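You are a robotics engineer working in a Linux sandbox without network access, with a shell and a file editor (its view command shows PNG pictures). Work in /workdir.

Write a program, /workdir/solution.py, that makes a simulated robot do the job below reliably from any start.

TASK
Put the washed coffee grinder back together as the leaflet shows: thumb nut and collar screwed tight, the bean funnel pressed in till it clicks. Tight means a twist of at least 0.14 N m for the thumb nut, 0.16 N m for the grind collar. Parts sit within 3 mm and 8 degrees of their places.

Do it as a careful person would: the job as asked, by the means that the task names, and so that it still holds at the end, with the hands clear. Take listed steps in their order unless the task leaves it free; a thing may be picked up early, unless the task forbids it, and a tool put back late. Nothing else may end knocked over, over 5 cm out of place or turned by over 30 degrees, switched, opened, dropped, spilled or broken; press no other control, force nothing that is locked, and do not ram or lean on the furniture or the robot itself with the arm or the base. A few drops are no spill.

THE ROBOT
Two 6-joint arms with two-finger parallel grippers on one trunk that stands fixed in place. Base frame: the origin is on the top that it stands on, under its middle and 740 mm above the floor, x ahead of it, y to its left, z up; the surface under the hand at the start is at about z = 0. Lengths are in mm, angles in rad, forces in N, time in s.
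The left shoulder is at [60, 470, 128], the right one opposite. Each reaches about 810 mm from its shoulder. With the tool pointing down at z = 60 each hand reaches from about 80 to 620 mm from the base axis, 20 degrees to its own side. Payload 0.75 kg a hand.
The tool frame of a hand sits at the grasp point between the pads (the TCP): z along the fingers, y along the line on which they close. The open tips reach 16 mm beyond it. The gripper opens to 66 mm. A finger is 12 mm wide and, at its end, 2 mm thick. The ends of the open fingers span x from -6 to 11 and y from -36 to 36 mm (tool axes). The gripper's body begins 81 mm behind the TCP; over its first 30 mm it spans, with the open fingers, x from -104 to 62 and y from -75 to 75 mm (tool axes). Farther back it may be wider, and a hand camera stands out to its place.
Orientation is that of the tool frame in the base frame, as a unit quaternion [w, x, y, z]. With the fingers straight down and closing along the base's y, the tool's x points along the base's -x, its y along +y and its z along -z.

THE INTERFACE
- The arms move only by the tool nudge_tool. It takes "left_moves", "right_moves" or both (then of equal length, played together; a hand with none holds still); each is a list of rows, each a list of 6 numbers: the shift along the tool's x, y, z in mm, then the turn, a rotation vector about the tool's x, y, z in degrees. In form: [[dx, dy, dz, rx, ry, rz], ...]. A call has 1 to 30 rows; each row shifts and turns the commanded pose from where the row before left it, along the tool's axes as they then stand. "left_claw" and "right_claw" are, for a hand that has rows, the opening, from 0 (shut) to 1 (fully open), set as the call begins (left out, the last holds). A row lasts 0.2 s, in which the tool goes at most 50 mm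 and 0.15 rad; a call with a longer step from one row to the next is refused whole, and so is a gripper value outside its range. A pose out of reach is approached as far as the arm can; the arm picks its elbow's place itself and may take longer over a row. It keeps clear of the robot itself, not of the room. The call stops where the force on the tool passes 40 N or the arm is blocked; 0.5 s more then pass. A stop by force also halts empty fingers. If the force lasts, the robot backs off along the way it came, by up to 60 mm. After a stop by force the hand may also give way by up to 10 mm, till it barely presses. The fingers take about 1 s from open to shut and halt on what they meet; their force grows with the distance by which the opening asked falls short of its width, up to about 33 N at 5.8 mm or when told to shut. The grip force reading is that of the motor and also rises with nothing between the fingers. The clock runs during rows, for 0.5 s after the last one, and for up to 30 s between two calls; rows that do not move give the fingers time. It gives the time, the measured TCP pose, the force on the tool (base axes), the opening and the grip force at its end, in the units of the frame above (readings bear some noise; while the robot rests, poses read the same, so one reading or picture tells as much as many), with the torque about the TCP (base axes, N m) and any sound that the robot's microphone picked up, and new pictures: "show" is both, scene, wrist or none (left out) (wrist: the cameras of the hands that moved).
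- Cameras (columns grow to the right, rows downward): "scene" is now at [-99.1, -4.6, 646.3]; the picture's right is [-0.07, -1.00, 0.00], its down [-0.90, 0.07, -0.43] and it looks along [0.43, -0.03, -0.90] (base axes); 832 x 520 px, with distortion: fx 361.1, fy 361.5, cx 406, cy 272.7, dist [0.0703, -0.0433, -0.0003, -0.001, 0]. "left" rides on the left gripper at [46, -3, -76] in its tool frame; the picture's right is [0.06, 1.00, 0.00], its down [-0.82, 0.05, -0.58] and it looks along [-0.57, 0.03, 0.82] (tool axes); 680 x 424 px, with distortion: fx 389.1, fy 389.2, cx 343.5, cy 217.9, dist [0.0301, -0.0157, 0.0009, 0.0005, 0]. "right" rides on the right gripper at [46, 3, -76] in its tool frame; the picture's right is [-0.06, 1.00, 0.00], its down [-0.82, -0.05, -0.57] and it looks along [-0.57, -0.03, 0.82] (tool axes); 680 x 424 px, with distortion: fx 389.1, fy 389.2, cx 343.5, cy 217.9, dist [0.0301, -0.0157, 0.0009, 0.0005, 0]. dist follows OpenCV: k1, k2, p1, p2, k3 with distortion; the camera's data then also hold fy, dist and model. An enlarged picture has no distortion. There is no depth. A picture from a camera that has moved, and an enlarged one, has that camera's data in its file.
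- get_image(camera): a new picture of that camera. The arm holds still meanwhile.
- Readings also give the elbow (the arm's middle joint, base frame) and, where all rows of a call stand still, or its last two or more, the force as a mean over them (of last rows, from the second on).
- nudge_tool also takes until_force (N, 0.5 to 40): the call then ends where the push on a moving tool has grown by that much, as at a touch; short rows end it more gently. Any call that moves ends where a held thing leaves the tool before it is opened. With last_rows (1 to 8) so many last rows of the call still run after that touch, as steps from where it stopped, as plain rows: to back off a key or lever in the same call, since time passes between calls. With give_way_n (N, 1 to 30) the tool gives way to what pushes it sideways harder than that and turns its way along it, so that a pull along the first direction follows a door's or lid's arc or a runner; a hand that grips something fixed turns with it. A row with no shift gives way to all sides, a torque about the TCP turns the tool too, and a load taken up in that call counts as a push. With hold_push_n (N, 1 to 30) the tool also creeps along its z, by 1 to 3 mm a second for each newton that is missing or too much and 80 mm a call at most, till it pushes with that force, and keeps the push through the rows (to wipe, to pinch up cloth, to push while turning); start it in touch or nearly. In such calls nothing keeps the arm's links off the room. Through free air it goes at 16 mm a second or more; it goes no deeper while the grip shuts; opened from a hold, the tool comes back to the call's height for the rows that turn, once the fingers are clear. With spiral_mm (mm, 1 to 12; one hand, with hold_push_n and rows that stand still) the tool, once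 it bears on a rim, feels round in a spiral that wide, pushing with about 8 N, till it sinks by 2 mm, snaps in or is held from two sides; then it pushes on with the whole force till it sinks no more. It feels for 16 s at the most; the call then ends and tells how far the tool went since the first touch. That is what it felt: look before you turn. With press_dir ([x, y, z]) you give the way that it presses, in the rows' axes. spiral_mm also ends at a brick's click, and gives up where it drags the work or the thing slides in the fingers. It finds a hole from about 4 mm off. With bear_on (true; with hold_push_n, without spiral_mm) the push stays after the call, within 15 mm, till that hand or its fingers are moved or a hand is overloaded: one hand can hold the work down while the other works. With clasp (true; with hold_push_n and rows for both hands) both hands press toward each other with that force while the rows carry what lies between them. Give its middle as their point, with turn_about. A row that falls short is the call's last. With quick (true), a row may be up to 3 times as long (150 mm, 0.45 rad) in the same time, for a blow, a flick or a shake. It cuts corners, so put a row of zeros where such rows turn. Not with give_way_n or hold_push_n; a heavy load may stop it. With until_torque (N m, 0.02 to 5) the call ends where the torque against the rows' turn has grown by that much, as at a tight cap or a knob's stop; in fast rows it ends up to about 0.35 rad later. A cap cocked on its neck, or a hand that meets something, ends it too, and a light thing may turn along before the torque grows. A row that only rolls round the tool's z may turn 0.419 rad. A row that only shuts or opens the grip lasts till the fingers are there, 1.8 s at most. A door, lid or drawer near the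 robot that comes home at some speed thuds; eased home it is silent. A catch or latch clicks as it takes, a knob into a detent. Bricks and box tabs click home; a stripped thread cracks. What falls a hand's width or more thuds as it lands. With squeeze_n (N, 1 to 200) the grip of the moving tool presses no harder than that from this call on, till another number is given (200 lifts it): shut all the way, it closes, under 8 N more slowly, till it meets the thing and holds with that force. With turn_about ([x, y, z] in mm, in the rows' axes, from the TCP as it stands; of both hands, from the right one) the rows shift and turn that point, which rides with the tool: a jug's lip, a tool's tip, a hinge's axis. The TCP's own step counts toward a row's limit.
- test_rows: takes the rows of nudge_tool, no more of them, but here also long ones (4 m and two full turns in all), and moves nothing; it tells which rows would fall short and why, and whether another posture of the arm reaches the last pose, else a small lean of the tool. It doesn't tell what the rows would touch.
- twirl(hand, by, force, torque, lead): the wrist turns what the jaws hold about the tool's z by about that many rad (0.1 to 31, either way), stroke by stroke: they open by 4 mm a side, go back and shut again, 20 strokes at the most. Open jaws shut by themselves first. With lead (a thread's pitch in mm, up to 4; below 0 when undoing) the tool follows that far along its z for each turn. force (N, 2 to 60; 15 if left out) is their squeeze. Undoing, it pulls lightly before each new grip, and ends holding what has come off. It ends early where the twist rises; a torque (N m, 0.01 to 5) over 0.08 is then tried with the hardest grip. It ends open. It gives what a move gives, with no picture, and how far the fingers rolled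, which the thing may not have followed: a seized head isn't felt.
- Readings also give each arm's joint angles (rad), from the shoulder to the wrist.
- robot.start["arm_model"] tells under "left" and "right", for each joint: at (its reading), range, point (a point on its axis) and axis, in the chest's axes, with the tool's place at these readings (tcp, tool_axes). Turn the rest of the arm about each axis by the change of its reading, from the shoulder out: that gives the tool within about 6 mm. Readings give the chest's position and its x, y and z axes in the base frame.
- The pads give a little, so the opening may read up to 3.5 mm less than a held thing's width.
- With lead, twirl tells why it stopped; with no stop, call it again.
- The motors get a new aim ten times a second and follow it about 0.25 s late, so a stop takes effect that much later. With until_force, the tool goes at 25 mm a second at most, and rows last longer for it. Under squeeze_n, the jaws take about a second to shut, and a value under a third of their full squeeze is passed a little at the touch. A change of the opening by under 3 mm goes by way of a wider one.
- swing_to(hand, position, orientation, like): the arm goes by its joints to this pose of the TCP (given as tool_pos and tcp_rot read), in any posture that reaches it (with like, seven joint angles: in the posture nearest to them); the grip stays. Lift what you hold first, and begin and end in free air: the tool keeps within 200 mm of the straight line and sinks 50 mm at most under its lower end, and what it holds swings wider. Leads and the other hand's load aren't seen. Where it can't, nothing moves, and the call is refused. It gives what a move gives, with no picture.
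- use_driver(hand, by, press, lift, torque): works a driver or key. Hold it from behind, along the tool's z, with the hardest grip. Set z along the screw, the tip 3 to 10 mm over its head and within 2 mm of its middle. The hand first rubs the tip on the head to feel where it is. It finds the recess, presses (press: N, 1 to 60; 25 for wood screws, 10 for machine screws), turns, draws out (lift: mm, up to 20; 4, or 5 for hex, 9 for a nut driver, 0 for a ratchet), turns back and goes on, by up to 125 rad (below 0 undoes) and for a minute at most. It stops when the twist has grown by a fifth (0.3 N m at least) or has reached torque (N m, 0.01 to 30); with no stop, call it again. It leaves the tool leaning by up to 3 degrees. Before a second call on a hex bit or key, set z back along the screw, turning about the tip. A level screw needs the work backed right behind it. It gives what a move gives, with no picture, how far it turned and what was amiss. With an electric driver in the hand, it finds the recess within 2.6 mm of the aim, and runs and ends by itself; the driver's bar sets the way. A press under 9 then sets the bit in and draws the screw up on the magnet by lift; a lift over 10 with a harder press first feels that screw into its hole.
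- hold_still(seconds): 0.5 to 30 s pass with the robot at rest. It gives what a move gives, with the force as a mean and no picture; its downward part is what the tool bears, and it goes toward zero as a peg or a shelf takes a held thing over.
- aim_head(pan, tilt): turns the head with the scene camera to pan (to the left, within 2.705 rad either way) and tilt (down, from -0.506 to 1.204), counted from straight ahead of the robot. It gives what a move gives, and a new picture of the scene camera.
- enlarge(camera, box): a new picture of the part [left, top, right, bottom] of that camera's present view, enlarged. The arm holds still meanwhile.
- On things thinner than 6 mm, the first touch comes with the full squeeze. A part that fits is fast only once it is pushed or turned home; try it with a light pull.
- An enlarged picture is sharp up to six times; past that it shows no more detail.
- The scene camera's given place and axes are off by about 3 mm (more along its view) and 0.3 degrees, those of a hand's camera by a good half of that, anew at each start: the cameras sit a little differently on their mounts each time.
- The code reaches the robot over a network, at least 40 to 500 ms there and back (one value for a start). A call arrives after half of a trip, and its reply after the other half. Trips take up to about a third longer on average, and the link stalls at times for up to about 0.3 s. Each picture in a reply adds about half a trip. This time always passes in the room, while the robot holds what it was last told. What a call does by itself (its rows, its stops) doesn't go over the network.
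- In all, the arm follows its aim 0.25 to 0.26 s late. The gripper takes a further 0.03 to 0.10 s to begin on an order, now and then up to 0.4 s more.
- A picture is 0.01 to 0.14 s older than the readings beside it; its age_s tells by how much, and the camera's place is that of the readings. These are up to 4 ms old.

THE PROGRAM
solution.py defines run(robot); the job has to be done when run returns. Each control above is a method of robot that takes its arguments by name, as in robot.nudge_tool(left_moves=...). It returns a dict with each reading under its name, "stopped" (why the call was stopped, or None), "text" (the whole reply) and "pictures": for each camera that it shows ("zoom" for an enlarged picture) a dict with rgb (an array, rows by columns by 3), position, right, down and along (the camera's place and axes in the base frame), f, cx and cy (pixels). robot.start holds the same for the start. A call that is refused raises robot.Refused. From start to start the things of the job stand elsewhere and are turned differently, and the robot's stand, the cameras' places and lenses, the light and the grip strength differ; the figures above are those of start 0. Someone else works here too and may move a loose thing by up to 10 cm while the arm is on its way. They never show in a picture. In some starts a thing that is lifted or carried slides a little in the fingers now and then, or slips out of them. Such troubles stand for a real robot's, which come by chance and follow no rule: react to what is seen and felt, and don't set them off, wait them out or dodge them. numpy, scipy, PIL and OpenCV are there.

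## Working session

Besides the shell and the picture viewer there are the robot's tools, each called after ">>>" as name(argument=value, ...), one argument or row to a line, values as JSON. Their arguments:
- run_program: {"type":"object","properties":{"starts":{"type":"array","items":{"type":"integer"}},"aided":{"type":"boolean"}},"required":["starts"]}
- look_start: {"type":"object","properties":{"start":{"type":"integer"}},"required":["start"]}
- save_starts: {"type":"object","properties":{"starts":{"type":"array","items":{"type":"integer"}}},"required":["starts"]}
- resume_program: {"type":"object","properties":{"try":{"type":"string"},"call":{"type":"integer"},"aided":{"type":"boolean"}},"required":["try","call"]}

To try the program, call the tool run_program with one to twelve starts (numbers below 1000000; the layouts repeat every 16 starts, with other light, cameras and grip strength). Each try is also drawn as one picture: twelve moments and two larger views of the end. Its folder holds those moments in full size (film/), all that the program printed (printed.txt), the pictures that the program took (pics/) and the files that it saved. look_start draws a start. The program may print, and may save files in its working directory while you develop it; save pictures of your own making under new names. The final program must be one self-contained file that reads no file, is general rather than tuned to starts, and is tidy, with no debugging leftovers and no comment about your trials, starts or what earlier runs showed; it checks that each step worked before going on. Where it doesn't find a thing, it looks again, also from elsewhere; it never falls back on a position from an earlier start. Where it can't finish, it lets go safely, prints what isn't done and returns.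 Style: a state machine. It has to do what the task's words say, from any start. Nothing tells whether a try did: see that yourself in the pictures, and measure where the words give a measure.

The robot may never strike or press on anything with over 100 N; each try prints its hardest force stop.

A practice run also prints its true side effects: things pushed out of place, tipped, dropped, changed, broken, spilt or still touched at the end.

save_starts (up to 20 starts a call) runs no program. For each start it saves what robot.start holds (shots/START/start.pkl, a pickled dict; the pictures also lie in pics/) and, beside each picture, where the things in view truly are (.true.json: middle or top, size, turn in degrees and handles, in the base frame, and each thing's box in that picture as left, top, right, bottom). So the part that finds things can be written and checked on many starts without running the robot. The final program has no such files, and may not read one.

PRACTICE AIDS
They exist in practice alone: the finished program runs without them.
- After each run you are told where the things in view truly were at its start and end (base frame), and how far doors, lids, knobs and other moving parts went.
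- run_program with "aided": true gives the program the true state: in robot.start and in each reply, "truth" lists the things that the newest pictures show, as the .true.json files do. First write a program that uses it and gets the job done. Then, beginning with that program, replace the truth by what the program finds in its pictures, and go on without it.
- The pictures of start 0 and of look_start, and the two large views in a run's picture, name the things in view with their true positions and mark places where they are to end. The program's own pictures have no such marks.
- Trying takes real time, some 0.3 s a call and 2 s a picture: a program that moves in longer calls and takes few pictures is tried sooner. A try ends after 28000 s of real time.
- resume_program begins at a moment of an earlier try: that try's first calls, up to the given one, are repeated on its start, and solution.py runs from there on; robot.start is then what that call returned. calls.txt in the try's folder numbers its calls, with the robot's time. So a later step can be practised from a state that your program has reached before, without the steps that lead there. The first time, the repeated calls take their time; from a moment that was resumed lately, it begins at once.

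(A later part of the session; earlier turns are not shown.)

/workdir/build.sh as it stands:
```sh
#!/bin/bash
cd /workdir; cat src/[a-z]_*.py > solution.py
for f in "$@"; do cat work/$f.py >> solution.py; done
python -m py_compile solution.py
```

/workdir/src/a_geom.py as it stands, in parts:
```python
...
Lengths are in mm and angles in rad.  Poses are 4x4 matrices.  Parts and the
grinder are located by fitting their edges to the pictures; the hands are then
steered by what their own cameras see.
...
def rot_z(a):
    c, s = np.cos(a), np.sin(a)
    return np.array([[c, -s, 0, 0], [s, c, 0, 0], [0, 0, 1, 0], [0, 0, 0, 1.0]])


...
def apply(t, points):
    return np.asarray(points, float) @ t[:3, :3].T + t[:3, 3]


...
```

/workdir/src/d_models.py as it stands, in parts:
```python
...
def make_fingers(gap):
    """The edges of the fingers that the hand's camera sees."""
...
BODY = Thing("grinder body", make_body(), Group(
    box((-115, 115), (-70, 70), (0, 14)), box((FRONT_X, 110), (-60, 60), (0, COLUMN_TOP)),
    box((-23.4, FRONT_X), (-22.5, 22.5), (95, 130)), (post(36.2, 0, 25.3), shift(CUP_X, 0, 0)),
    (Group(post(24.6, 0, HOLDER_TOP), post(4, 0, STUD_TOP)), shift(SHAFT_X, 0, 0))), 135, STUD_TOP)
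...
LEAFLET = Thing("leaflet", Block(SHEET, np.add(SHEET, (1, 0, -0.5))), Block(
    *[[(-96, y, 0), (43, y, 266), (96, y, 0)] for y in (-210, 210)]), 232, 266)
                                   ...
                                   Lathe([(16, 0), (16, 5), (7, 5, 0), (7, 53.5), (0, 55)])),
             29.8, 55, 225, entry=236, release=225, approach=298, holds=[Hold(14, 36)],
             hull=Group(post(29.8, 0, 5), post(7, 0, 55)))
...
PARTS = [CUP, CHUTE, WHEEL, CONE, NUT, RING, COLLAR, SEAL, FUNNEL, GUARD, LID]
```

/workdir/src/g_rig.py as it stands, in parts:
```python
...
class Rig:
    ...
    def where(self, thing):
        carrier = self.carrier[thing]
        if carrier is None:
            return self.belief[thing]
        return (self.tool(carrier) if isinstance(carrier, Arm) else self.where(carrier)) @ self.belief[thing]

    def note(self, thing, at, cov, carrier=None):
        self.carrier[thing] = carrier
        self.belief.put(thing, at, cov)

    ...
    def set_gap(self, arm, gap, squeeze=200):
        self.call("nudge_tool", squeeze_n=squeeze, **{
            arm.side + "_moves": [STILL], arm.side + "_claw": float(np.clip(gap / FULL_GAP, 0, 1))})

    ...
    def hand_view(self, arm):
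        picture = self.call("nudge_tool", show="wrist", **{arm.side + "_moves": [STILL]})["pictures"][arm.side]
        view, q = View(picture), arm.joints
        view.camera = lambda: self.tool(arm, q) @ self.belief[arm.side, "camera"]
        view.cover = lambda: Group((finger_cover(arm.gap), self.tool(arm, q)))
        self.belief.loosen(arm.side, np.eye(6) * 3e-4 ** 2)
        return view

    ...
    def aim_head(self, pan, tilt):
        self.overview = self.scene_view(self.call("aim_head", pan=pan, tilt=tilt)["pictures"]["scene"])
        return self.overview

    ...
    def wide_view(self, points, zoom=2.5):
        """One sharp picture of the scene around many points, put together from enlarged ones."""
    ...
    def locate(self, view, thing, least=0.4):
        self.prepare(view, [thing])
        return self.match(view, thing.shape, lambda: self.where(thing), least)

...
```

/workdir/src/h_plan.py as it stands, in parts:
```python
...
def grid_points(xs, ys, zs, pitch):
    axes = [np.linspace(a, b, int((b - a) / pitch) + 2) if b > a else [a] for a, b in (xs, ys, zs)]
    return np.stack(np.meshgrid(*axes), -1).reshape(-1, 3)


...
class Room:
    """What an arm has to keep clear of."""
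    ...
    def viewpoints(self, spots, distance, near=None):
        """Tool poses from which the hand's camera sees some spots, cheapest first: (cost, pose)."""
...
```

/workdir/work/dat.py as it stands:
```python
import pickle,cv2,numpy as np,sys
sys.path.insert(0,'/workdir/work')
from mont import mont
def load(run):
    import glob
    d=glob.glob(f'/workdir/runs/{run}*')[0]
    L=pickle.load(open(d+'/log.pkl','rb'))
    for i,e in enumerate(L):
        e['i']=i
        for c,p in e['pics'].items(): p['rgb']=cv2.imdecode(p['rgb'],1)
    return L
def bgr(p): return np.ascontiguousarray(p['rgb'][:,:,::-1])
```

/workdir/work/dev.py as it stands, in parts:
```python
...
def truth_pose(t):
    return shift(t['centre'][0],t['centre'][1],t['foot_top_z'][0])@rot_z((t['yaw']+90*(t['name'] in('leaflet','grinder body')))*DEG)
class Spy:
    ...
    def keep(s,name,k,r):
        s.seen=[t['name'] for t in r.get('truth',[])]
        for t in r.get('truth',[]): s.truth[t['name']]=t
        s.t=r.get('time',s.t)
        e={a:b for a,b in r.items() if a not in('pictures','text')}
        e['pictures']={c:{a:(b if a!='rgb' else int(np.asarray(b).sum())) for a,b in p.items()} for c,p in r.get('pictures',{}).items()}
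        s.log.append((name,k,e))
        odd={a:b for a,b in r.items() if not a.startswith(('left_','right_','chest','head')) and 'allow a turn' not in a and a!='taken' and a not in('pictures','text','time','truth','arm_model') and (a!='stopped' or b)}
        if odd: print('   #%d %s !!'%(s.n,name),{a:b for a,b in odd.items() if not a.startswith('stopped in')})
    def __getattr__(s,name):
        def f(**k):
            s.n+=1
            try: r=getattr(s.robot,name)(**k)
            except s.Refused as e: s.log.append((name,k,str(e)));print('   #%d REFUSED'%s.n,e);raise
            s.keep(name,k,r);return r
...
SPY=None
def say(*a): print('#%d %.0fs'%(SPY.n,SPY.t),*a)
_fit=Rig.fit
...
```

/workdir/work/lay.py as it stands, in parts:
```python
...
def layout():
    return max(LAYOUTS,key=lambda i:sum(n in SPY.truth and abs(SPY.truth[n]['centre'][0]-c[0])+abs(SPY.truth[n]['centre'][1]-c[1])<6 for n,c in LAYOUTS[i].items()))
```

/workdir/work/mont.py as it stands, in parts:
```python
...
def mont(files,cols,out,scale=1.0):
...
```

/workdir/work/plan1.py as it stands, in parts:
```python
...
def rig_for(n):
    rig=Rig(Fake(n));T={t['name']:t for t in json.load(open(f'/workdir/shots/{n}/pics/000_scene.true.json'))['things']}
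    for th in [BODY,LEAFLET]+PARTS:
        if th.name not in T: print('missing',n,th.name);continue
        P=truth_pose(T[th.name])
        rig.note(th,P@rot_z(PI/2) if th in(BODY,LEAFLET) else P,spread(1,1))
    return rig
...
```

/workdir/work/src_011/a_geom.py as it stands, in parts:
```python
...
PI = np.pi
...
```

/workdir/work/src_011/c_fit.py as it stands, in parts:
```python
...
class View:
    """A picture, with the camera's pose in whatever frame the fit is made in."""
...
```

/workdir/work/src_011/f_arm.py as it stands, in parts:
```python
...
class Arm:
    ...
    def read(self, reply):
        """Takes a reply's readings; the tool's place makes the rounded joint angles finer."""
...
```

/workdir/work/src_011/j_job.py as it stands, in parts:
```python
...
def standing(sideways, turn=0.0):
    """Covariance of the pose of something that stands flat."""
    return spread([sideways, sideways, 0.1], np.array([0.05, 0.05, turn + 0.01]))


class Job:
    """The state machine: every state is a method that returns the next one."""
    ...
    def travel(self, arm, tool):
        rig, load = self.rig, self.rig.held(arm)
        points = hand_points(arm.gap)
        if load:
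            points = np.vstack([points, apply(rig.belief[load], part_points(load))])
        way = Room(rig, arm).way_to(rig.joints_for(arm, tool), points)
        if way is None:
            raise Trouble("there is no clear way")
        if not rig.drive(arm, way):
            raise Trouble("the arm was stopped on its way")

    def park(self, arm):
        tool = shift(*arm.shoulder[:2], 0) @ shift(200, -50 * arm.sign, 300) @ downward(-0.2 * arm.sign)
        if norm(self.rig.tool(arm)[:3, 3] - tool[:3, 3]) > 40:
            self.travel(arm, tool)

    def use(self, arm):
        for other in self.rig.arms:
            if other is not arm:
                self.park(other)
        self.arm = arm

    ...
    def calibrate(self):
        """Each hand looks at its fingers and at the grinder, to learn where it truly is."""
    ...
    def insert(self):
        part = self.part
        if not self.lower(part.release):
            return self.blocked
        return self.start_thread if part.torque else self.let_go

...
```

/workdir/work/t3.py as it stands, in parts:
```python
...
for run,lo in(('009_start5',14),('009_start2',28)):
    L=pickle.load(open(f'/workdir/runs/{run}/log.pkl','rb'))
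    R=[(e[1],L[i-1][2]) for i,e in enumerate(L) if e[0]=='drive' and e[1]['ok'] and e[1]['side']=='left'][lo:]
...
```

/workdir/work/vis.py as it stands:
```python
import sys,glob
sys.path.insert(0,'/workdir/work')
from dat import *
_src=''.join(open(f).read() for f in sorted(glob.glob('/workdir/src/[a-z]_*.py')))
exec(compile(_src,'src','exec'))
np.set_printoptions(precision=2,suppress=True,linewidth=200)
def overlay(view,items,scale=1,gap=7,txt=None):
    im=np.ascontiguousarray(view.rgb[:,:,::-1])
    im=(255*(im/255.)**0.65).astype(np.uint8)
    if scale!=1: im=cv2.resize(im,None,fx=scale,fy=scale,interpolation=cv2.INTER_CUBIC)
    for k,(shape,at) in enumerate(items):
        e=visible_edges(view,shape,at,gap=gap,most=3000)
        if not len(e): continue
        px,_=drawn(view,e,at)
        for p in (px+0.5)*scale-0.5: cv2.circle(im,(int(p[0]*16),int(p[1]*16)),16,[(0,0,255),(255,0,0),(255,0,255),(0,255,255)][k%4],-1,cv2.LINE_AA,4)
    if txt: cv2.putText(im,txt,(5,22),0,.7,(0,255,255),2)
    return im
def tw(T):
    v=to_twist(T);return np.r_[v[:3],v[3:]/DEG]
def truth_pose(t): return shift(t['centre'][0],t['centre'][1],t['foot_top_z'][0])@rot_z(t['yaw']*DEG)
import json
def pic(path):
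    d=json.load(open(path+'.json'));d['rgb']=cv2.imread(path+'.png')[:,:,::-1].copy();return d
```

```bash
cd /workdir && sed -i 's/holds=\[Hold(14, 36)\]/holds=[Hold(14, 41)]/' src/d_models.py && python - <<'E'
p='/workdir/work/dev.py';s=open(p).read()
s=s.replace("def say(*a): print('#%d %.0fs'%(SPY.n,SPY.t),*a)","TRACE=open('trace.txt','w')\ndef say(*a): print('#%d %.0fs'%(SPY.n,SPY.t),*a,file=TRACE,flush=True)")
s=s.replace("if odd: print('   #%d %s !!'%(s.n,name),","if odd and s.n: say('   !!',name,")
s=s.replace("print('   #%d REFUSED'%s.n,e)","say('REFUSED',e)")
open(p,'w').write(s)
E
cat > work/x6.py <<'E'
def survey(j):
    rig=j.rig
    for arm in rig.arms: j.park(arm)
    rig.aim_head(0.,.97)
    rig.wide_view(grid_points((-20,680),(-600,600),(0,60),100))
    for th in [BODY,LEAFLET]+PARTS:
        if th.name in SPY.truth: rig.note(th,truth_pose(SPY.truth[th.name]),standing(2,2))
    if layout() not in (0,1,3,13,15): return None
    j.calibrate()
    for arm in rig.arms:
        j.use(arm)
        spots=apply(rig.where(BODY),grid_points((135,230),(-70,70),(10,10),30))
        o=Room(rig,arm).viewpoints(spots,250);say(arm.side,len(o),o[:1])
        if o:
            rig.set_gap(arm,66);j.travel(arm,o[0][1]);v=rig.hand_view(arm);rig.locate(v,BODY,.3)
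Job.survey=survey
E
sed -i 's/way = Room(rig, arm).way_to/way = Room(rig, arm).way_to/' src/j_job.py; ./build.sh dev lay x6 && python - <<'E'
import sys;sys.path.insert(0,'/workdir/work')
from plan1 import *
import time
for n in (0,1,3,13,15):
    rig=rig_for(n)
    for arm in rig.arms:
        t=time.time()
        spots=apply(rig.where(BODY),grid_points((135,230),(-70,70),(10,10),30))
        o=Room(rig,arm).viewpoints(spots,250);print(n,arm.side,len(o),o and (round(o[0][0],1),o[0][1][:3,3],o[0][1][:3,2]),round(time.time()-t,1))
E
```

```text
0 left 22 (np.float64(2.7), array([438.89, 117.64, 201.36]), array([ 0.09, -0.19, -0.98])) 0.1
0 right 25 (np.float64(2.0), array([ 518.01, -131.48,  120.  ]), array([-0.05,  0.4 , -0.91])) 0.1
1 left 27 (np.float64(2.9), array([474.23, 179.02, 202.35]), array([ 0.04, -0.2 , -0.98])) 0.1
1 right 19 (np.float64(2.5), array([444.03, -87.26, 202.49]), array([ 0.08,  0.19, -0.98])) 0.0
3 left 44 (np.float64(1.7), array([392.41, 141.53, 227.12]), array([ 0.,  0., -1.])) 0.1
3 right 33 (np.float64(1.8), array([431.39, -53.73, 142.61]), array([-0.06,  0.2 , -0.98])) 0.1
13 left 11 (np.float64(2.2), array([523.97, 118.66, 166.86]), array([ 0.06, -0.4 , -0.91])) 0.0
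13 right 25 (np.float64(2.0), array([ 511.34, -195.51,  202.08]), array([ 0.06,  0.2 , -0.98])) 0.1
15 left 24 (np.float64(2.0), array([437.44, 133.58, 201.57]), array([ 0.02, -0.21, -0.98])) 0.1
15 right 32 (np.float64(2.9), array([ 394.34, -138.71,  202.51]), array([ 0.08,  0.19, -0.98])) 0.1
```

>>> run_program(
  starts=[16,17,18,19,20,21,22,23,24,25,29,31],
  aided=true,
)

```text
start 16: the program ran to its end; ended at 58 s after 30 calls; force stops 0; side effects: none; picture: runs/012_start16/film.png
truly, at the start (base frame, mm): dosing cup middle [71.0, 110.0, 31.0], turned 31.0 degrees; grounds chute middle [210.0, 274.0, 22.0], turned 54.0 degrees; sweeper wheel middle [120.0, -42.0, 5.0], turned -66.0 degrees; cone burr middle [430.0, 129.0, 11.0], turned -90.0 degrees; ring burr middle [529.0, -30.0, 12.0], turned -173.0 degrees; silicone seal middle [293.0, 287.0, 5.0], turned 9.0 degrees; finger guard middle [167.0, -240.0, 28.0], turned 32.0 degrees; funnel lid middle [367.0, -463.0, 16.0], turned -5.0 degrees; thumb nut middle [106.0, 323.0, 7.0], turned 71.0 degrees; grind collar middle [424.0, 274.0, 27.0], turned 142.0 degrees; bean funnel middle [398.0, -214.0, 40.0], turned 129.0 degrees; grinder body middle [325.0, -10.0, 99.0], turned -90.0 degrees; leaflet middle [588.0, 276.0, 133.0], turned -92.0 degrees
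truly, at the end (base frame, mm): dosing cup middle [71.0, 110.0, 31.0], turned 31.0 degrees; grounds chute middle [210.0, 274.0, 22.0], turned 54.0 degrees; sweeper wheel middle [120.0, -42.0, 5.0], turned -66.0 degrees; cone burr middle [430.0, 129.0, 11.0], turned -90.0 degrees; ring burr middle [529.0, -30.0, 12.0], turned -173.0 degrees; silicone seal middle [293.0, 287.0, 5.0], turned 9.0 degrees; finger guard middle [167.0, -240.0, 28.0], turned 32.0 degrees; funnel lid middle [367.0, -463.0, 16.0], turned -5.0 degrees; thumb nut middle [106.0, 323.0, 7.0], turned 71.0 degrees; grind collar middle [424.0, 274.0, 27.0], turned 142.0 degrees; bean funnel middle [398.0, -214.0, 40.0], turned 129.0 degrees; grinder body middle [325.0, -10.0, 99.0], turned -90.0 degrees; leaflet middle [588.0, 276.0, 133.0], turned -92.0 degrees

start 17: the program ran to its end; ended at 56 s after 30 calls; force stops 0; side effects: none; picture: runs/012_start17/film.png
truly, at the start (base frame, mm): dosing cup middle [197.0, -231.0, 31.0], turned -138.0 degrees; grounds chute middle [526.0, 22.0, 22.0], turned -54.0 degrees; sweeper wheel middle [252.0, 242.0, 5.0], turned 5.0 degrees; cone burr middle [197.0, -142.0, 11.0], turned 29.0 degrees; ring burr middle [242.0, 426.0, 12.0], turned 109.0 degrees; silicone seal middle [256.0, 344.0, 5.0], turned -96.0 degrees; finger guard middle [508.0, -133.0, 28.0], turned 86.0 degrees; funnel lid middle [490.0, -345.0, 16.0], turned 101.0 degrees; thumb nut middle [338.0, 321.0, 7.0], turned 106.0 degrees; grind collar middle [412.0, 170.0, 27.0], turned -9.0 degrees; bean funnel middle [343.0, -158.0, 40.0], turned 115.0 degrees; grinder body middle [325.0, 40.0, 99.0], turned -90.0 degrees; leaflet middle [588.0, 320.0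, 133.0], turned -89.0 degrees
truly, at the end (base frame, mm): dosing cup middle [197.0, -231.0, 31.0], turned -138.0 degrees; grounds chute middle [526.0, 22.0, 22.0], turned -54.0 degrees; sweeper wheel middle [252.0, 242.0, 5.0], turned 5.0 degrees; cone burr middle [197.0, -142.0, 11.0], turned 29.0 degrees; ring burr middle [242.0, 426.0, 12.0], turned 109.0 degrees; silicone seal middle [256.0, 344.0, 5.0], turned -96.0 degrees; finger guard middle [508.0, -133.0, 28.0], turned 86.0 degrees; funnel lid middle [490.0, -345.0, 16.0], turned 101.0 degrees; thumb nut middle [338.0, 321.0, 7.0], turned 106.0 degrees; grind collar middle [412.0, 170.0, 27.0], turned -9.0 degrees; bean funnel middle [343.0, -158.0, 40.0], turned 115.0 degrees; grinder body middle [325.0, 40.0, 99.0], turned -90.0 degrees; leaflet middle [588.0, 320.0, 133.0], turned -89.0 degrees

start 18: the program ran to its end; ended at 7 s after 9 calls; force stops 0; side effects: none; picture: runs/012_start18/film.png
truly, at the start (base frame, mm): dosing cup middle [124.0, -65.0, 31.0], turned -116.0 degrees; grounds chute middle [207.0, 467.0, 22.0], turned -85.0 degrees; sweeper wheel middle [51.0, 272.0, 5.0], turned 123.0 degrees; cone burr middle [425.0, 254.0, 11.0], turned -65.0 degrees; ring burr middle [316.0, 248.0, 12.0], turned -150.0 degrees; silicone seal middle [411.0, 386.0, 5.0], turned 34.0 degrees; finger guard middle [241.0, -254.0, 28.0], turned 114.0 degrees; funnel lid middle [470.0, -316.0, 16.0], turned 82.0 degrees; thumb nut middle [148.0, 205.0, 7.0], turned -111.0 degrees; grind collar middle [151.0, 79.0, 27.0], turned 165.0 degrees; bean funnel middle [378.0, -82.0, 40.0], turned 160.0 degrees; grinder body middle [325.0, 90.0, 99.0], turned -90.0 degrees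; leaflet middle [573.0, 402.0, 133.0], turned -86.0 degrees
truly, at the end (base frame, mm): dosing cup middle [124.0, -65.0, 31.0], turned -116.0 degrees; grounds chute middle [207.0, 467.0, 22.0], turned -85.0 degrees; sweeper wheel middle [51.0, 272.0, 5.0], turned 123.0 degrees; cone burr middle [425.0, 254.0, 11.0], turned -65.0 degrees; ring burr middle [316.0, 248.0, 12.0], turned -150.0 degrees; silicone seal middle [411.0, 386.0, 5.0], turned 34.0 degrees; finger guard middle [241.0, -254.0, 28.0], turned 114.0 degrees; funnel lid middle [470.0, -316.0, 16.0], turned 82.0 degrees; thumb nut middle [148.0, 205.0, 7.0], turned -111.0 degrees; grind collar middle [151.0, 79.0, 27.0], turned 165.0 degrees; bean funnel middle [378.0, -82.0, 40.0], turned 160.0 degrees; leaflet middle [573.0, 402.0, 133.0], turned -86.0 degrees

start 19: the program ran to its end; ended at 16 s after 11 calls; force stops 0; side effects: none; picture: runs/012_start19/film.png
truly, at the start (base frame, mm): dosing cup middle [339.0, -277.0, 31.0], turned 90.0 degrees; grounds chute middle [297.0, 204.0, 22.0], turned 171.0 degrees; sweeper wheel middle [64.0, 300.0, 5.0], turned -25.0 degrees; cone burr middle [115.0, 201.0, 11.0], turned -6.0 degrees; ring burr middle [403.0, 85.0, 12.0], turned -4.0 degrees; silicone seal middle [218.0, 410.0, 5.0], turned 65.0 degrees; finger guard middle [203.0, -315.0, 28.0], turned -168.0 degrees; funnel lid middle [196.0, -144.0, 16.0], turned -124.0 degrees; thumb nut middle [248.0, 330.0, 7.0], turned -108.0 degrees; grind collar middle [323.0, 301.0, 27.0], turned 125.0 degrees; bean funnel middle [424.0, -127.0, 40.0], turned -120.0 degrees; grinder body middle [225.0, 40.0, 99.0], turned -90.0 degrees; leaflet middle [499.0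, 340.0, 133.0], turned -90.0 degrees
truly, at the end (base frame, mm): dosing cup middle [339.0, -277.0, 31.0], turned 90.0 degrees; grounds chute middle [297.0, 204.0, 22.0], turned 171.0 degrees; sweeper wheel middle [64.0, 300.0, 5.0], turned -25.0 degrees; cone burr middle [115.0, 201.0, 11.0], turned -6.0 degrees; silicone seal middle [218.0, 410.0, 5.0], turned 65.0 degrees; finger guard middle [203.0, -315.0, 28.0], turned -168.0 degrees; funnel lid middle [196.0, -144.0, 16.0], turned -124.0 degrees; thumb nut middle [248.0, 330.0, 7.0], turned -108.0 degrees; grind collar middle [323.0, 301.0, 27.0], turned 125.0 degrees; bean funnel middle [424.0, -127.0, 40.0], turned -120.0 degrees; grinder body middle [225.0, 40.0, 99.0], turned -90.0 degrees; leaflet middle [499.0, 340.0, 133.0], turned -90.0 degrees
Traceback (most recent call last):
  File "solution.py", line 1687, in run
    try: job_run(JOB)
         ~~~~~~~^^^^^
  File "solution.py", line 1675, in job_run
    try: state=state()
               ~~~~~^^
  File "solution.py", line 1712, in survey
    j.calibrate()
    ~~~~~~~~~~~^^
  File "solution.py", line 1390, in calibrate
    raise Trouble("the grinder is not where it was seen")
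<run_path>.Trouble: the grinder is not where it was seen

start 20: the program ran to its end; ended at 10 s after 9 calls; force stops 0; side effects: none; picture: runs/012_start20/film.png
truly, at the start (base frame, mm): dosing cup middle [454.0, -151.0, 31.0], turned 12.0 degrees; grounds chute middle [459.0, 175.0, 22.0], turned 152.0 degrees; sweeper wheel middle [495.0, 292.0, 5.0], turned -60.0 degrees; cone burr middle [175.0, 322.0, 11.0], turned -142.0 degrees; ring burr middle [213.0, 128.0, 12.0], turned 21.0 degrees; silicone seal middle [275.0, 384.0, 5.0], turned -28.0 degrees; finger guard middle [248.0, -295.0, 28.0], turned -84.0 degrees; funnel lid middle [366.0, -338.0, 16.0], turned -2.0 degrees; thumb nut middle [144.0, 219.0, 7.0], turned 26.0 degrees; grind collar middle [346.0, 279.0, 27.0], turned 100.0 degrees; bean funnel middle [327.0, -127.0, 40.0], turned -26.0 degrees; grinder body middle [375.0, 40.0, 99.0], turned -90.0 degrees; leaflet middle [649.0, 340.0, 133.0], turned -90.0 degrees
truly, at the end (base frame, mm): dosing cup middle [454.0, -151.0, 31.0], turned 12.0 degrees; grounds chute middle [459.0, 175.0, 22.0], turned 152.0 degrees; sweeper wheel middle [495.0, 292.0, 5.0], turned -60.0 degrees; cone burr middle [175.0, 322.0, 11.0], turned -142.0 degrees; ring burr middle [213.0, 128.0, 12.0], turned 21.0 degrees; silicone seal middle [275.0, 384.0, 5.0], turned -28.0 degrees; finger guard middle [248.0, -295.0, 28.0], turned -84.0 degrees; funnel lid middle [366.0, -338.0, 16.0], turned -2.0 degrees; thumb nut middle [144.0, 219.0, 7.0], turned 26.0 degrees; grind collar middle [346.0, 279.0, 27.0], turned 100.0 degrees; bean funnel middle [327.0, -127.0, 40.0], turned -26.0 degrees

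start 21: the program ran to its end; ended at 11 s after 9 calls; force stops 0; side effects: none; picture: runs/012_start21/film.png
truly, at the start (base frame, mm): dosing cup middle [237.0, -198.0, 31.0], turned 173.0 degrees; grounds chute middle [62.0, 93.0, 22.0], turned -110.0 degrees; sweeper wheel middle [386.0, 349.0, 5.0], turned 84.0 degrees; cone burr middle [231.0, 163.0, 11.0], turned -90.0 degrees; ring burr middle [273.0, 360.0, 12.0], turned -95.0 degrees; silicone seal middle [264.0, 436.0, 5.0], turned -64.0 degrees; finger guard middle [167.0, -294.0, 28.0], turned -40.0 degrees; funnel lid middle [413.0, -288.0, 16.0], turned 124.0 degrees; thumb nut middle [136.0, 358.0, 7.0], turned 17.0 degrees; grind collar middle [289.0, 241.0, 27.0], turned 92.0 degrees; bean funnel middle [358.0, -116.0, 40.0], turned -89.0 degrees; grinder body middle [275.0, 40.0, 99.0], turned -90.0 degrees; leaflet middle [533.0, 333.0, 133.0], turned -89.0 degrees
truly, at the end (base frame, mm): dosing cup middle [237.0, -198.0, 31.0], turned 173.0 degrees; grounds chute middle [62.0, 93.0, 22.0], turned -110.0 degrees; sweeper wheel middle [386.0, 349.0, 5.0], turned 84.0 degrees; cone burr middle [231.0, 163.0, 11.0], turned -90.0 degrees; ring burr middle [273.0, 360.0, 12.0], turned -95.0 degrees; silicone seal middle [264.0, 436.0, 5.0], turned -64.0 degrees; finger guard middle [167.0, -294.0, 28.0], turned -40.0 degrees; funnel lid middle [413.0, -288.0, 16.0], turned 124.0 degrees; thumb nut middle [136.0, 358.0, 7.0], turned 17.0 degrees; grind collar middle [289.0, 241.0, 27.0], turned 92.0 degrees; bean funnel middle [358.0, -116.0, 40.0], turned -89.0 degrees; leaflet middle [533.0, 333.0, 133.0], turned -89.0 degrees

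start 22: the program ran to its end; ended at 11 s after 9 calls; force stops 0; side effects: none; picture: runs/012_start22/film.png
truly, at the start (base frame, mm): dosing cup middle [209.0, -197.0, 31.0], turned -97.0 degrees; grounds chute middle [321.0, 89.0, 22.0], turned -80.0 degrees; sweeper wheel middle [213.0, -13.0, 5.0], turned 51.0 degrees; cone burr middle [474.0, 263.0, 11.0], turned -35.0 degrees; ring burr middle [454.0, 333.0, 12.0], turned 103.0 degrees; silicone seal middle [328.0, 206.0, 5.0], turned 16.0 degrees; finger guard middle [570.0, -214.0, 28.0], turned -172.0 degrees; funnel lid middle [447.0, -482.0, 16.0], turned 9.0 degrees; thumb nut middle [175.0, 252.0, 7.0], turned 102.0 degrees; grind collar middle [425.0, 74.0, 27.0], turned -33.0 degrees; bean funnel middle [338.0, -289.0, 40.0], turned -75.0 degrees; grinder body middle [375.0, -60.0, 99.0], turned -90.0 degrees
truly, at the end (base frame, mm): dosing cup middle [209.0, -197.0, 31.0], turned -97.0 degrees; grounds chute middle [321.0, 89.0, 22.0], turned -80.0 degrees; sweeper wheel middle [213.0, -13.0, 5.0], turned 51.0 degrees; cone burr middle [474.0, 263.0, 11.0], turned -35.0 degrees; ring burr middle [454.0, 333.0, 12.0], turned 103.0 degrees; silicone seal middle [328.0, 206.0, 5.0], turned 16.0 degrees; finger guard middle [570.0, -214.0, 28.0], turned -172.0 degrees; funnel lid middle [447.0, -482.0, 16.0], turned 9.0 degrees; thumb nut middle [175.0, 252.0, 7.0], turned 102.0 degrees; grind collar middle [425.0, 74.0, 27.0], turned -33.0 degrees; bean funnel middle [338.0, -289.0, 40.0], turned -75.0 degrees

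start 23: the program ran to its end; ended at 12 s after 9 calls; force stops 0; side effects: none; picture: runs/012_start23/film.png
truly, at the start (base frame, mm): dosing cup middle [345.0, -242.0, 31.0], turned 33.0 degrees; grounds chute middle [473.0, 176.0, 22.0], turned 104.0 degrees; sweeper wheel middle [494.0, 303.0, 5.0], turned 122.0 degrees; cone burr middle [365.0, 178.0, 11.0], turned -77.0 degrees; ring burr middle [347.0, 86.0, 12.0], turned 33.0 degrees; silicone seal middle [269.0, 332.0, 5.0], turned 71.0 degrees; finger guard middle [200.0, -274.0, 28.0], turned -1.0 degrees; funnel lid middle [330.0, -505.0, 16.0], turned -86.0 degrees; thumb nut middle [395.0, 237.0, 7.0], turned -178.0 degrees; grind collar middle [134.0, 64.0, 27.0], turned 64.0 degrees; bean funnel middle [485.0, -269.0, 40.0], turned -2.0 degrees; grinder body middle [375.0, -60.0, 99.0], turned -90.0 degrees
truly, at the end (base frame, mm): dosing cup middle [345.0, -242.0, 31.0], turned 33.0 degrees; grounds chute middle [473.0, 176.0, 22.0], turned 104.0 degrees; sweeper wheel middle [494.0, 303.0, 5.0], turned 122.0 degrees; cone burr middle [365.0, 178.0, 11.0], turned -77.0 degrees; ring burr middle [347.0, 86.0, 12.0], turned 33.0 degrees; silicone seal middle [269.0, 332.0, 5.0], turned 71.0 degrees; finger guard middle [200.0, -274.0, 28.0], turned -1.0 degrees; funnel lid middle [330.0, -505.0, 16.0], turned -86.0 degrees; thumb nut middle [395.0, 237.0, 7.0], turned -178.0 degrees; grind collar middle [134.0, 64.0, 27.0], turned 64.0 degrees; bean funnel middle [485.0, -269.0, 40.0], turned -2.0 degrees

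start 24: the program ran to its end; ended at 13 s after 9 calls; force stops 0; side effects: none; picture: runs/012_start24/film.png
truly, at the start (base frame, mm): dosing cup middle [613.0, -141.0, 31.0], turned 179.0 degrees; grounds chute middle [417.0, 69.0, 22.0], turned 146.0 degrees; sweeper wheel middle [460.0, 209.0, 5.0], turned -127.0 degrees; cone burr middle [189.0, 60.0, 11.0], turned 103.0 degrees; ring burr middle [234.0, 220.0, 12.0], turned 60.0 degrees; silicone seal middle [373.0, 353.0, 5.0], turned 51.0 degrees; finger guard middle [207.0, -270.0, 28.0], turned -78.0 degrees; funnel lid middle [470.0, -462.0, 16.0], turned -147.0 degrees; thumb nut middle [179.0, -27.0, 7.0], turned -162.0 degrees; grind collar middle [307.0, 74.0, 27.0], turned 160.0 degrees; bean funnel middle [441.0, -273.0, 40.0], turned 100.0 degrees; grinder body middle [375.0, -60.0, 99.0], turned -90.0 degrees; leaflet middle [625.0, 140.0, 133.0], turned -90.0 degrees
truly, at the end (base frame, mm): dosing cup middle [613.0, -141.0, 31.0], turned 179.0 degrees; grounds chute middle [417.0, 69.0, 22.0], turned 146.0 degrees; sweeper wheel middle [460.0, 209.0, 5.0], turned -127.0 degrees; cone burr middle [189.0, 60.0, 11.0], turned 103.0 degrees; ring burr middle [234.0, 220.0, 12.0], turned 60.0 degrees; silicone seal middle [373.0, 353.0, 5.0], turned 51.0 degrees; finger guard middle [207.0, -270.0, 28.0], turned -78.0 degrees; funnel lid middle [470.0, -462.0, 16.0], turned -147.0 degrees; thumb nut middle [179.0, -27.0, 7.0], turned -162.0 degrees; grind collar middle [307.0, 74.0, 27.0], turned 160.0 degrees; bean funnel middle [441.0, -273.0, 40.0], turned 100.0 degrees

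start 25: the program ran to its end; ended at 9 s after 9 calls; force stops 0; side effects: none; picture: runs/012_start25/film.png
truly, at the start (base frame, mm): dosing cup middle [195.0, -129.0, 31.0], turned -169.0 degrees; grounds chute middle [181.0, 281.0, 22.0], turned 157.0 degrees; sweeper wheel middle [346.0, 352.0, 5.0], turned 40.0 degrees; cone burr middle [195.0, 390.0, 11.0], turned 105.0 degrees; ring burr middle [260.0, 436.0, 12.0], turned -147.0 degrees; silicone seal middle [272.0, 235.0, 5.0], turned -31.0 degrees; finger guard middle [326.0, -193.0, 28.0], turned -169.0 degrees; funnel lid middle [467.0, -346.0, 16.0], turned -175.0 degrees; thumb nut middle [369.0, 240.0, 7.0], turned 154.0 degrees; grind collar middle [434.0, 360.0, 27.0], turned 44.0 degrees; bean funnel middle [489.0, -75.0, 40.0], turned -13.0 degrees; grinder body middle [325.0, 90.0, 99.0], turned -90.0 degrees; leaflet middle [599.0, 390.0, 133.0], turned -90.0 degrees
truly, at the end (base frame, mm): dosing cup middle [195.0, -129.0, 31.0], turned -169.0 degrees; grounds chute middle [181.0, 281.0, 22.0], turned 157.0 degrees; sweeper wheel middle [346.0, 352.0, 5.0], turned 40.0 degrees; cone burr middle [195.0, 390.0, 11.0], turned 105.0 degrees; ring burr middle [260.0, 436.0, 12.0], turned -147.0 degrees; silicone seal middle [272.0, 235.0, 5.0], turned -31.0 degrees; finger guard middle [326.0, -193.0, 28.0], turned -169.0 degrees; funnel lid middle [467.0, -346.0, 16.0], turned -175.0 degrees; thumb nut middle [369.0, 240.0, 7.0], turned 154.0 degrees; grind collar middle [434.0, 360.0, 27.0], turned 44.0 degrees; bean funnel middle [489.0, -75.0, 40.0], turned -13.0 degrees; leaflet middle [599.0, 390.0, 133.0], turned -90.0 degrees

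start 29: the program ran to its end; ended at 57 s after 30 calls; force stops 0; side effects: none; picture: runs/012_start29/film.png
truly, at the start (base frame, mm): dosing cup middle [277.0, -315.0, 31.0], turned -137.0 degrees; sweeper wheel middle [138.0, -47.0, 5.0], turned 153.0 degrees; cone burr middle [491.0, 79.0, 11.0], turned 92.0 degrees; ring burr middle [377.0, 69.0, 12.0], turned 137.0 degrees; silicone seal middle [305.0, 167.0, 5.0], turned -24.0 degrees; finger guard middle [320.0, -220.0, 28.0], turned -4.0 degrees; funnel lid middle [448.0, -526.0, 16.0], turned -152.0 degrees; thumb nut middle [503.0, 276.0, 7.0], turned -140.0 degrees; grind collar middle [262.0, 305.0, 27.0], turned 150.0 degrees; bean funnel middle [474.0, -293.0, 40.0], turned -20.0 degrees; grinder body middle [375.0, -60.0, 99.0], turned -90.0 degrees; leaflet middle [637.0, 300.0, 133.0], turned -90.0 degrees
truly, at the end (base frame, mm): dosing cup middle [277.0, -315.0, 31.0], turned -137.0 degrees; grounds chute middle [577.0, -21.0, 22.0], turned 171.0 degrees; sweeper wheel middle [138.0, -47.0, 5.0], turned 153.0 degrees; cone burr middle [491.0, 79.0, 11.0], turned 92.0 degrees; ring burr middle [377.0, 69.0, 12.0], turned 137.0 degrees; silicone seal middle [305.0, 167.0, 5.0], turned -24.0 degrees; finger guard middle [320.0, -220.0, 28.0], turned -4.0 degrees; funnel lid middle [448.0, -526.0, 16.0], turned -152.0 degrees; thumb nut middle [503.0, 276.0, 7.0], turned -140.0 degrees; grind collar middle [262.0, 305.0, 27.0], turned 150.0 degrees; bean funnel middle [474.0, -293.0, 40.0], turned -20.0 degrees; grinder body middle [375.0, -60.0, 99.0], turned -90.0 degrees

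start 31: the program ran to its end; ended at 52 s after 30 calls; force stops 0; side effects: none; picture: runs/012_start31/film.png
truly, at the start (base frame, mm): dosing cup middle [153.0, -165.0, 31.0], turned -44.0 degrees; grounds chute middle [94.0, 197.0, 22.0], turned -108.0 degrees; sweeper wheel middle [278.0, 327.0, 5.0], turned 105.0 degrees; cone burr middle [258.0, 250.0, 11.0], turned 39.0 degrees; ring burr middle [313.0, 122.0, 12.0], turned -108.0 degrees; silicone seal middle [214.0, 118.0, 5.0], turned -73.0 degrees; finger guard middle [250.0, -320.0, 28.0], turned 170.0 degrees; funnel lid middle [431.0, -395.0, 16.0], turned 49.0 degrees; thumb nut middle [87.0, -62.0, 7.0], turned 105.0 degrees; grind collar middle [464.0, -57.0, 27.0], turned -84.0 degrees; bean funnel middle [440.0, -203.0, 40.0], turned 152.0 degrees; grinder body middle [275.0, -10.0, 99.0], turned -90.0 degrees; leaflet middle [522.0, 356.0, 133.0], turned -88.0 degrees
truly, at the end (base frame, mm): dosing cup middle [153.0, -165.0, 31.0], turned -44.0 degrees; grounds chute middle [94.0, 197.0, 22.0], turned -108.0 degrees; sweeper wheel middle [278.0, 327.0, 5.0], turned 105.0 degrees; cone burr middle [258.0, 250.0, 11.0], turned 39.0 degrees; ring burr middle [313.0, 122.0, 12.0], turned -108.0 degrees; silicone seal middle [214.0, 118.0, 5.0], turned -73.0 degrees; finger guard middle [250.0, -320.0, 28.0], turned 170.0 degrees; funnel lid middle [431.0, -395.0, 16.0], turned 49.0 degrees; thumb nut middle [87.0, -62.0, 7.0], turned 105.0 degrees; grind collar middle [464.0, -57.0, 27.0], turned -84.0 degrees; bean funnel middle [440.0, -203.0, 40.0], turned 152.0 degrees; grinder body middle [275.0, -10.0, 99.0], turned -90.0 degrees; leaflet middle [522.0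, 356.0, 133.0], turned -88.0 degrees
```

```bash
cd /workdir; cat runs/012_start19/trace.txt; for s in 16 17 29 31; do echo $s; grep -E "fit|left|right" runs/012_start$s/trace.txt | cut -c1-120 | grep -v "array\|^ "; done; ls runs/012_start19/pics | grep png
cat > work/rep.py <<'E'
from vis import *
import os
class Replay:
    """Plays back the replies of a run, whatever is asked."""
    class Refused(Exception): pass
    def __init__(s,run):
        s.dir=glob.glob(f'/workdir/runs/{run}')[0];s.full=pickle.load(open(s.dir+'/log.pkl','rb'))
        s.log=[e for e in s.full if e[0] not in('fit','drive')];s.i=0
        s.files=sorted(glob.glob(s.dir+'/pics/*.png'));s.truth={}
        s.start=s.reply(0)
    def reply(s,i):
        r=dict(s.log[i][2]);r['pictures']={c:dict(p) for c,p in r['pictures'].items()}
        for c,p in r['pictures'].items():
            p['rgb']=s.picture(p['rgb'],c,i)
        for t in r.get('truth',[]): s.truth[t['name']]=t
        return r
    def picture(s,total,cam='',near=0):
        fs=sorted([f for f in s.files if f.endswith(cam+'.png')],key=lambda f:abs(int(os.path.basename(f).split('_')[0])-near))
        for f in fs:
            im=cv2.imread(f)[:,:,::-1]
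            if int(im.sum())==total: return im.copy()
        raise KeyError(total)
    def __getattr__(s,name):
        def f(**k):
            s.i+=1
            while s.log[s.i][0]!=name: s.reply(s.i);s.i+=1
            return s.reply(s.i)
        return f
    def fits(s): return [e[1] for e in s.full if e[0]=='fit']
    def view(s,f):
        for name,k,r in s.log[:f['n']+1][::-1]:
            for c,p in (r.get('pictures',{}) if isinstance(r,dict) else {}).items():
                if p['rgb']==f['sum']:
                    v=View({**p,'rgb':s.picture(f['sum'],c,f['n'])});v.pose=f['cam'];v.name=c;return v
def true_pose(t): return truth_pose(t)@rot_z(PI/2*(t['name'] in('leaflet','grinder body')))
THINGS={t.name:t for t in [BODY,LEAFLET]+PARTS}
E
python - <<'E'
import sys;sys.path.insert(0,'/workdir/work')
from rep import *
R=Replay('012_start19');ims=[]
for f in R.fits():
    v=R.view(f);sh=THINGS[f['name']].shape if f['name'] in THINGS else make_fingers(66)
    ims.append(overlay(v,[(sh,f['guess']),(sh,f['pose'])]));print(f['name'],f['support'],np.sqrt(np.diag(f['cov'])))
mont(ims,2,'work/m1.png')
E
```

```text
#0 0s -- survey
#4 10s    !! enlarge {'2.87 times; it has an f, cx and cy of its own': ''}
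#5 10s    !! enlarge {'2.85 times; it has an f, cx and cy of its own': ''}
#6 10s    !! enlarge {'2.85 times; it has an f, cx and cy of its own': ''}
#7 10s    !! enlarge {'2.86 times; it has an f, cx and cy of its own': ''}
#8 10s    !! enlarge {'2.87 times; it has an f, cx and cy of its own': ''}
#9 10s    !! enlarge {'2.81 times; it has an f, cx and cy of its own': ''}
#11 16s    fit grinder body  0.32 n516 s6 [31.9 21.9 -5.9  3.1 -4.4  0.5]
#11 16s TROUBLE the grinder is not where it was seen
16
#11 16s    fit grinder body  0.63 n542 s3 [-21.3 -14.2  -0.3  -2.1   3.1  -1.7]
#14 20s    fit grinder body  0.64 n461 s1 [ 1.3  0.9 -0.1  0.  -0.  -0.1]
#18 31s    fit grinder body  0.77 n614 s3 [-16.6   0.8  -0.1   0.5   2.7   2.6]
#21 35s    fit grinder body  0.78 n485 s0 [-0.9 -0.   0.5  0.   0.1 -0. ]
#26 47s    fit grinder body  0.71 n147 s1 [ 2.  -1.4  1.9 -0.3 -0.4  0.1]
#30 58s    fit grinder body  0.65 n178 s0 [ 1.  -0.6 -0.6 -0.  -0.3  0. ]
17
#11 14s    fit grinder body  0.76 n564 s3 [-16.7  -8.4   4.4  -2.    2.7  -1.8]
#14 18s    fit grinder body  0.78 n464 s0 [ 1.4 -0.3  0.4 -0.1 -0.1  0.1]
#18 29s    fit grinder body  0.56 n592 s5 [-23.   15.9   7.8   3.1   3.5   2.1]
#21 34s    fit grinder body  0.62 n511 s2 [-0.6 -1.   0.1  0.1  0.2 -0.1]
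#26 46s    fit grinder body  0.77 n125 s1 [-1.5  1.4 -1.4  0.2  0.  -0.2]
#30 56s    fit grinder body  0.71 n224 s1 [-0.5 -1.  -1.4 -0.3 -0.1  0.2]
29
#11 14s    fit grinder body  0.66 n551 s2 [11.2  8.1 -4.7  1.9 -1.9  0. ]
#14 19s    fit grinder body  0.72 n347 s0 [ 0.6  0.2 -0.5  0.2 -0.1  0.1]
#18 29s    fit grinder body  0.73 n635 s2 [16.  -0.4  0.4 -0.5 -2.2 -2.5]
#21 34s    fit grinder body  0.71 n470 s0 [-0.5 -0.4  0.4 -0.   0.  -0.1]
#26 46s    fit grinder body  0.77 n194 s1 [-0.6  1.4  3.  -0.1 -0.1  0. ]
#30 57s    fit grinder body  0.74 n251 s0 [-1.6 -1.1  0.4 -0.2  0.2 -0. ]
31
#11 12s    fit grinder body  0.77 n542 s1 [-6.4 -9.6  5.2 -1.9  1.1  0.6]
#14 16s    fit grinder body  0.83 n468 s1 [-0.5  0.  -0.  -0.1 -0.   0. ]
#18 26s    fit grinder body  0.79 n597 s2 [-6.5 -4.7  0.  -0.1  1.6  1.3]
#21 30s    fit grinder body  0.81 n470 s1 [-0.3 -1.1  0.3 -0.1 -0.  -0.1]
#26 42s    fit grinder body  0.86 n202 s0 [-0.9  0.8 -1.   0.2  0.1 -0.1]
#30 52s    fit grinder body  0.77 n158 s0 [-1.4  1.5 -0.2 -0.   0.1  0.1]
000_left.png
000_right.png
000_scene.png
004_scene.png
005_zoom.png
006_zoom.png
007_zoom.png
008_zoom.png
009_zoom.png
010_zoom.png
013_left.png
fingers 0.9486699275508942 [2.03 2.03 2.01 0.   0.   0.  ]
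grinder body 0.32467089013662764 [15.99 14.52  8.16  0.04  0.04  0.06]
```

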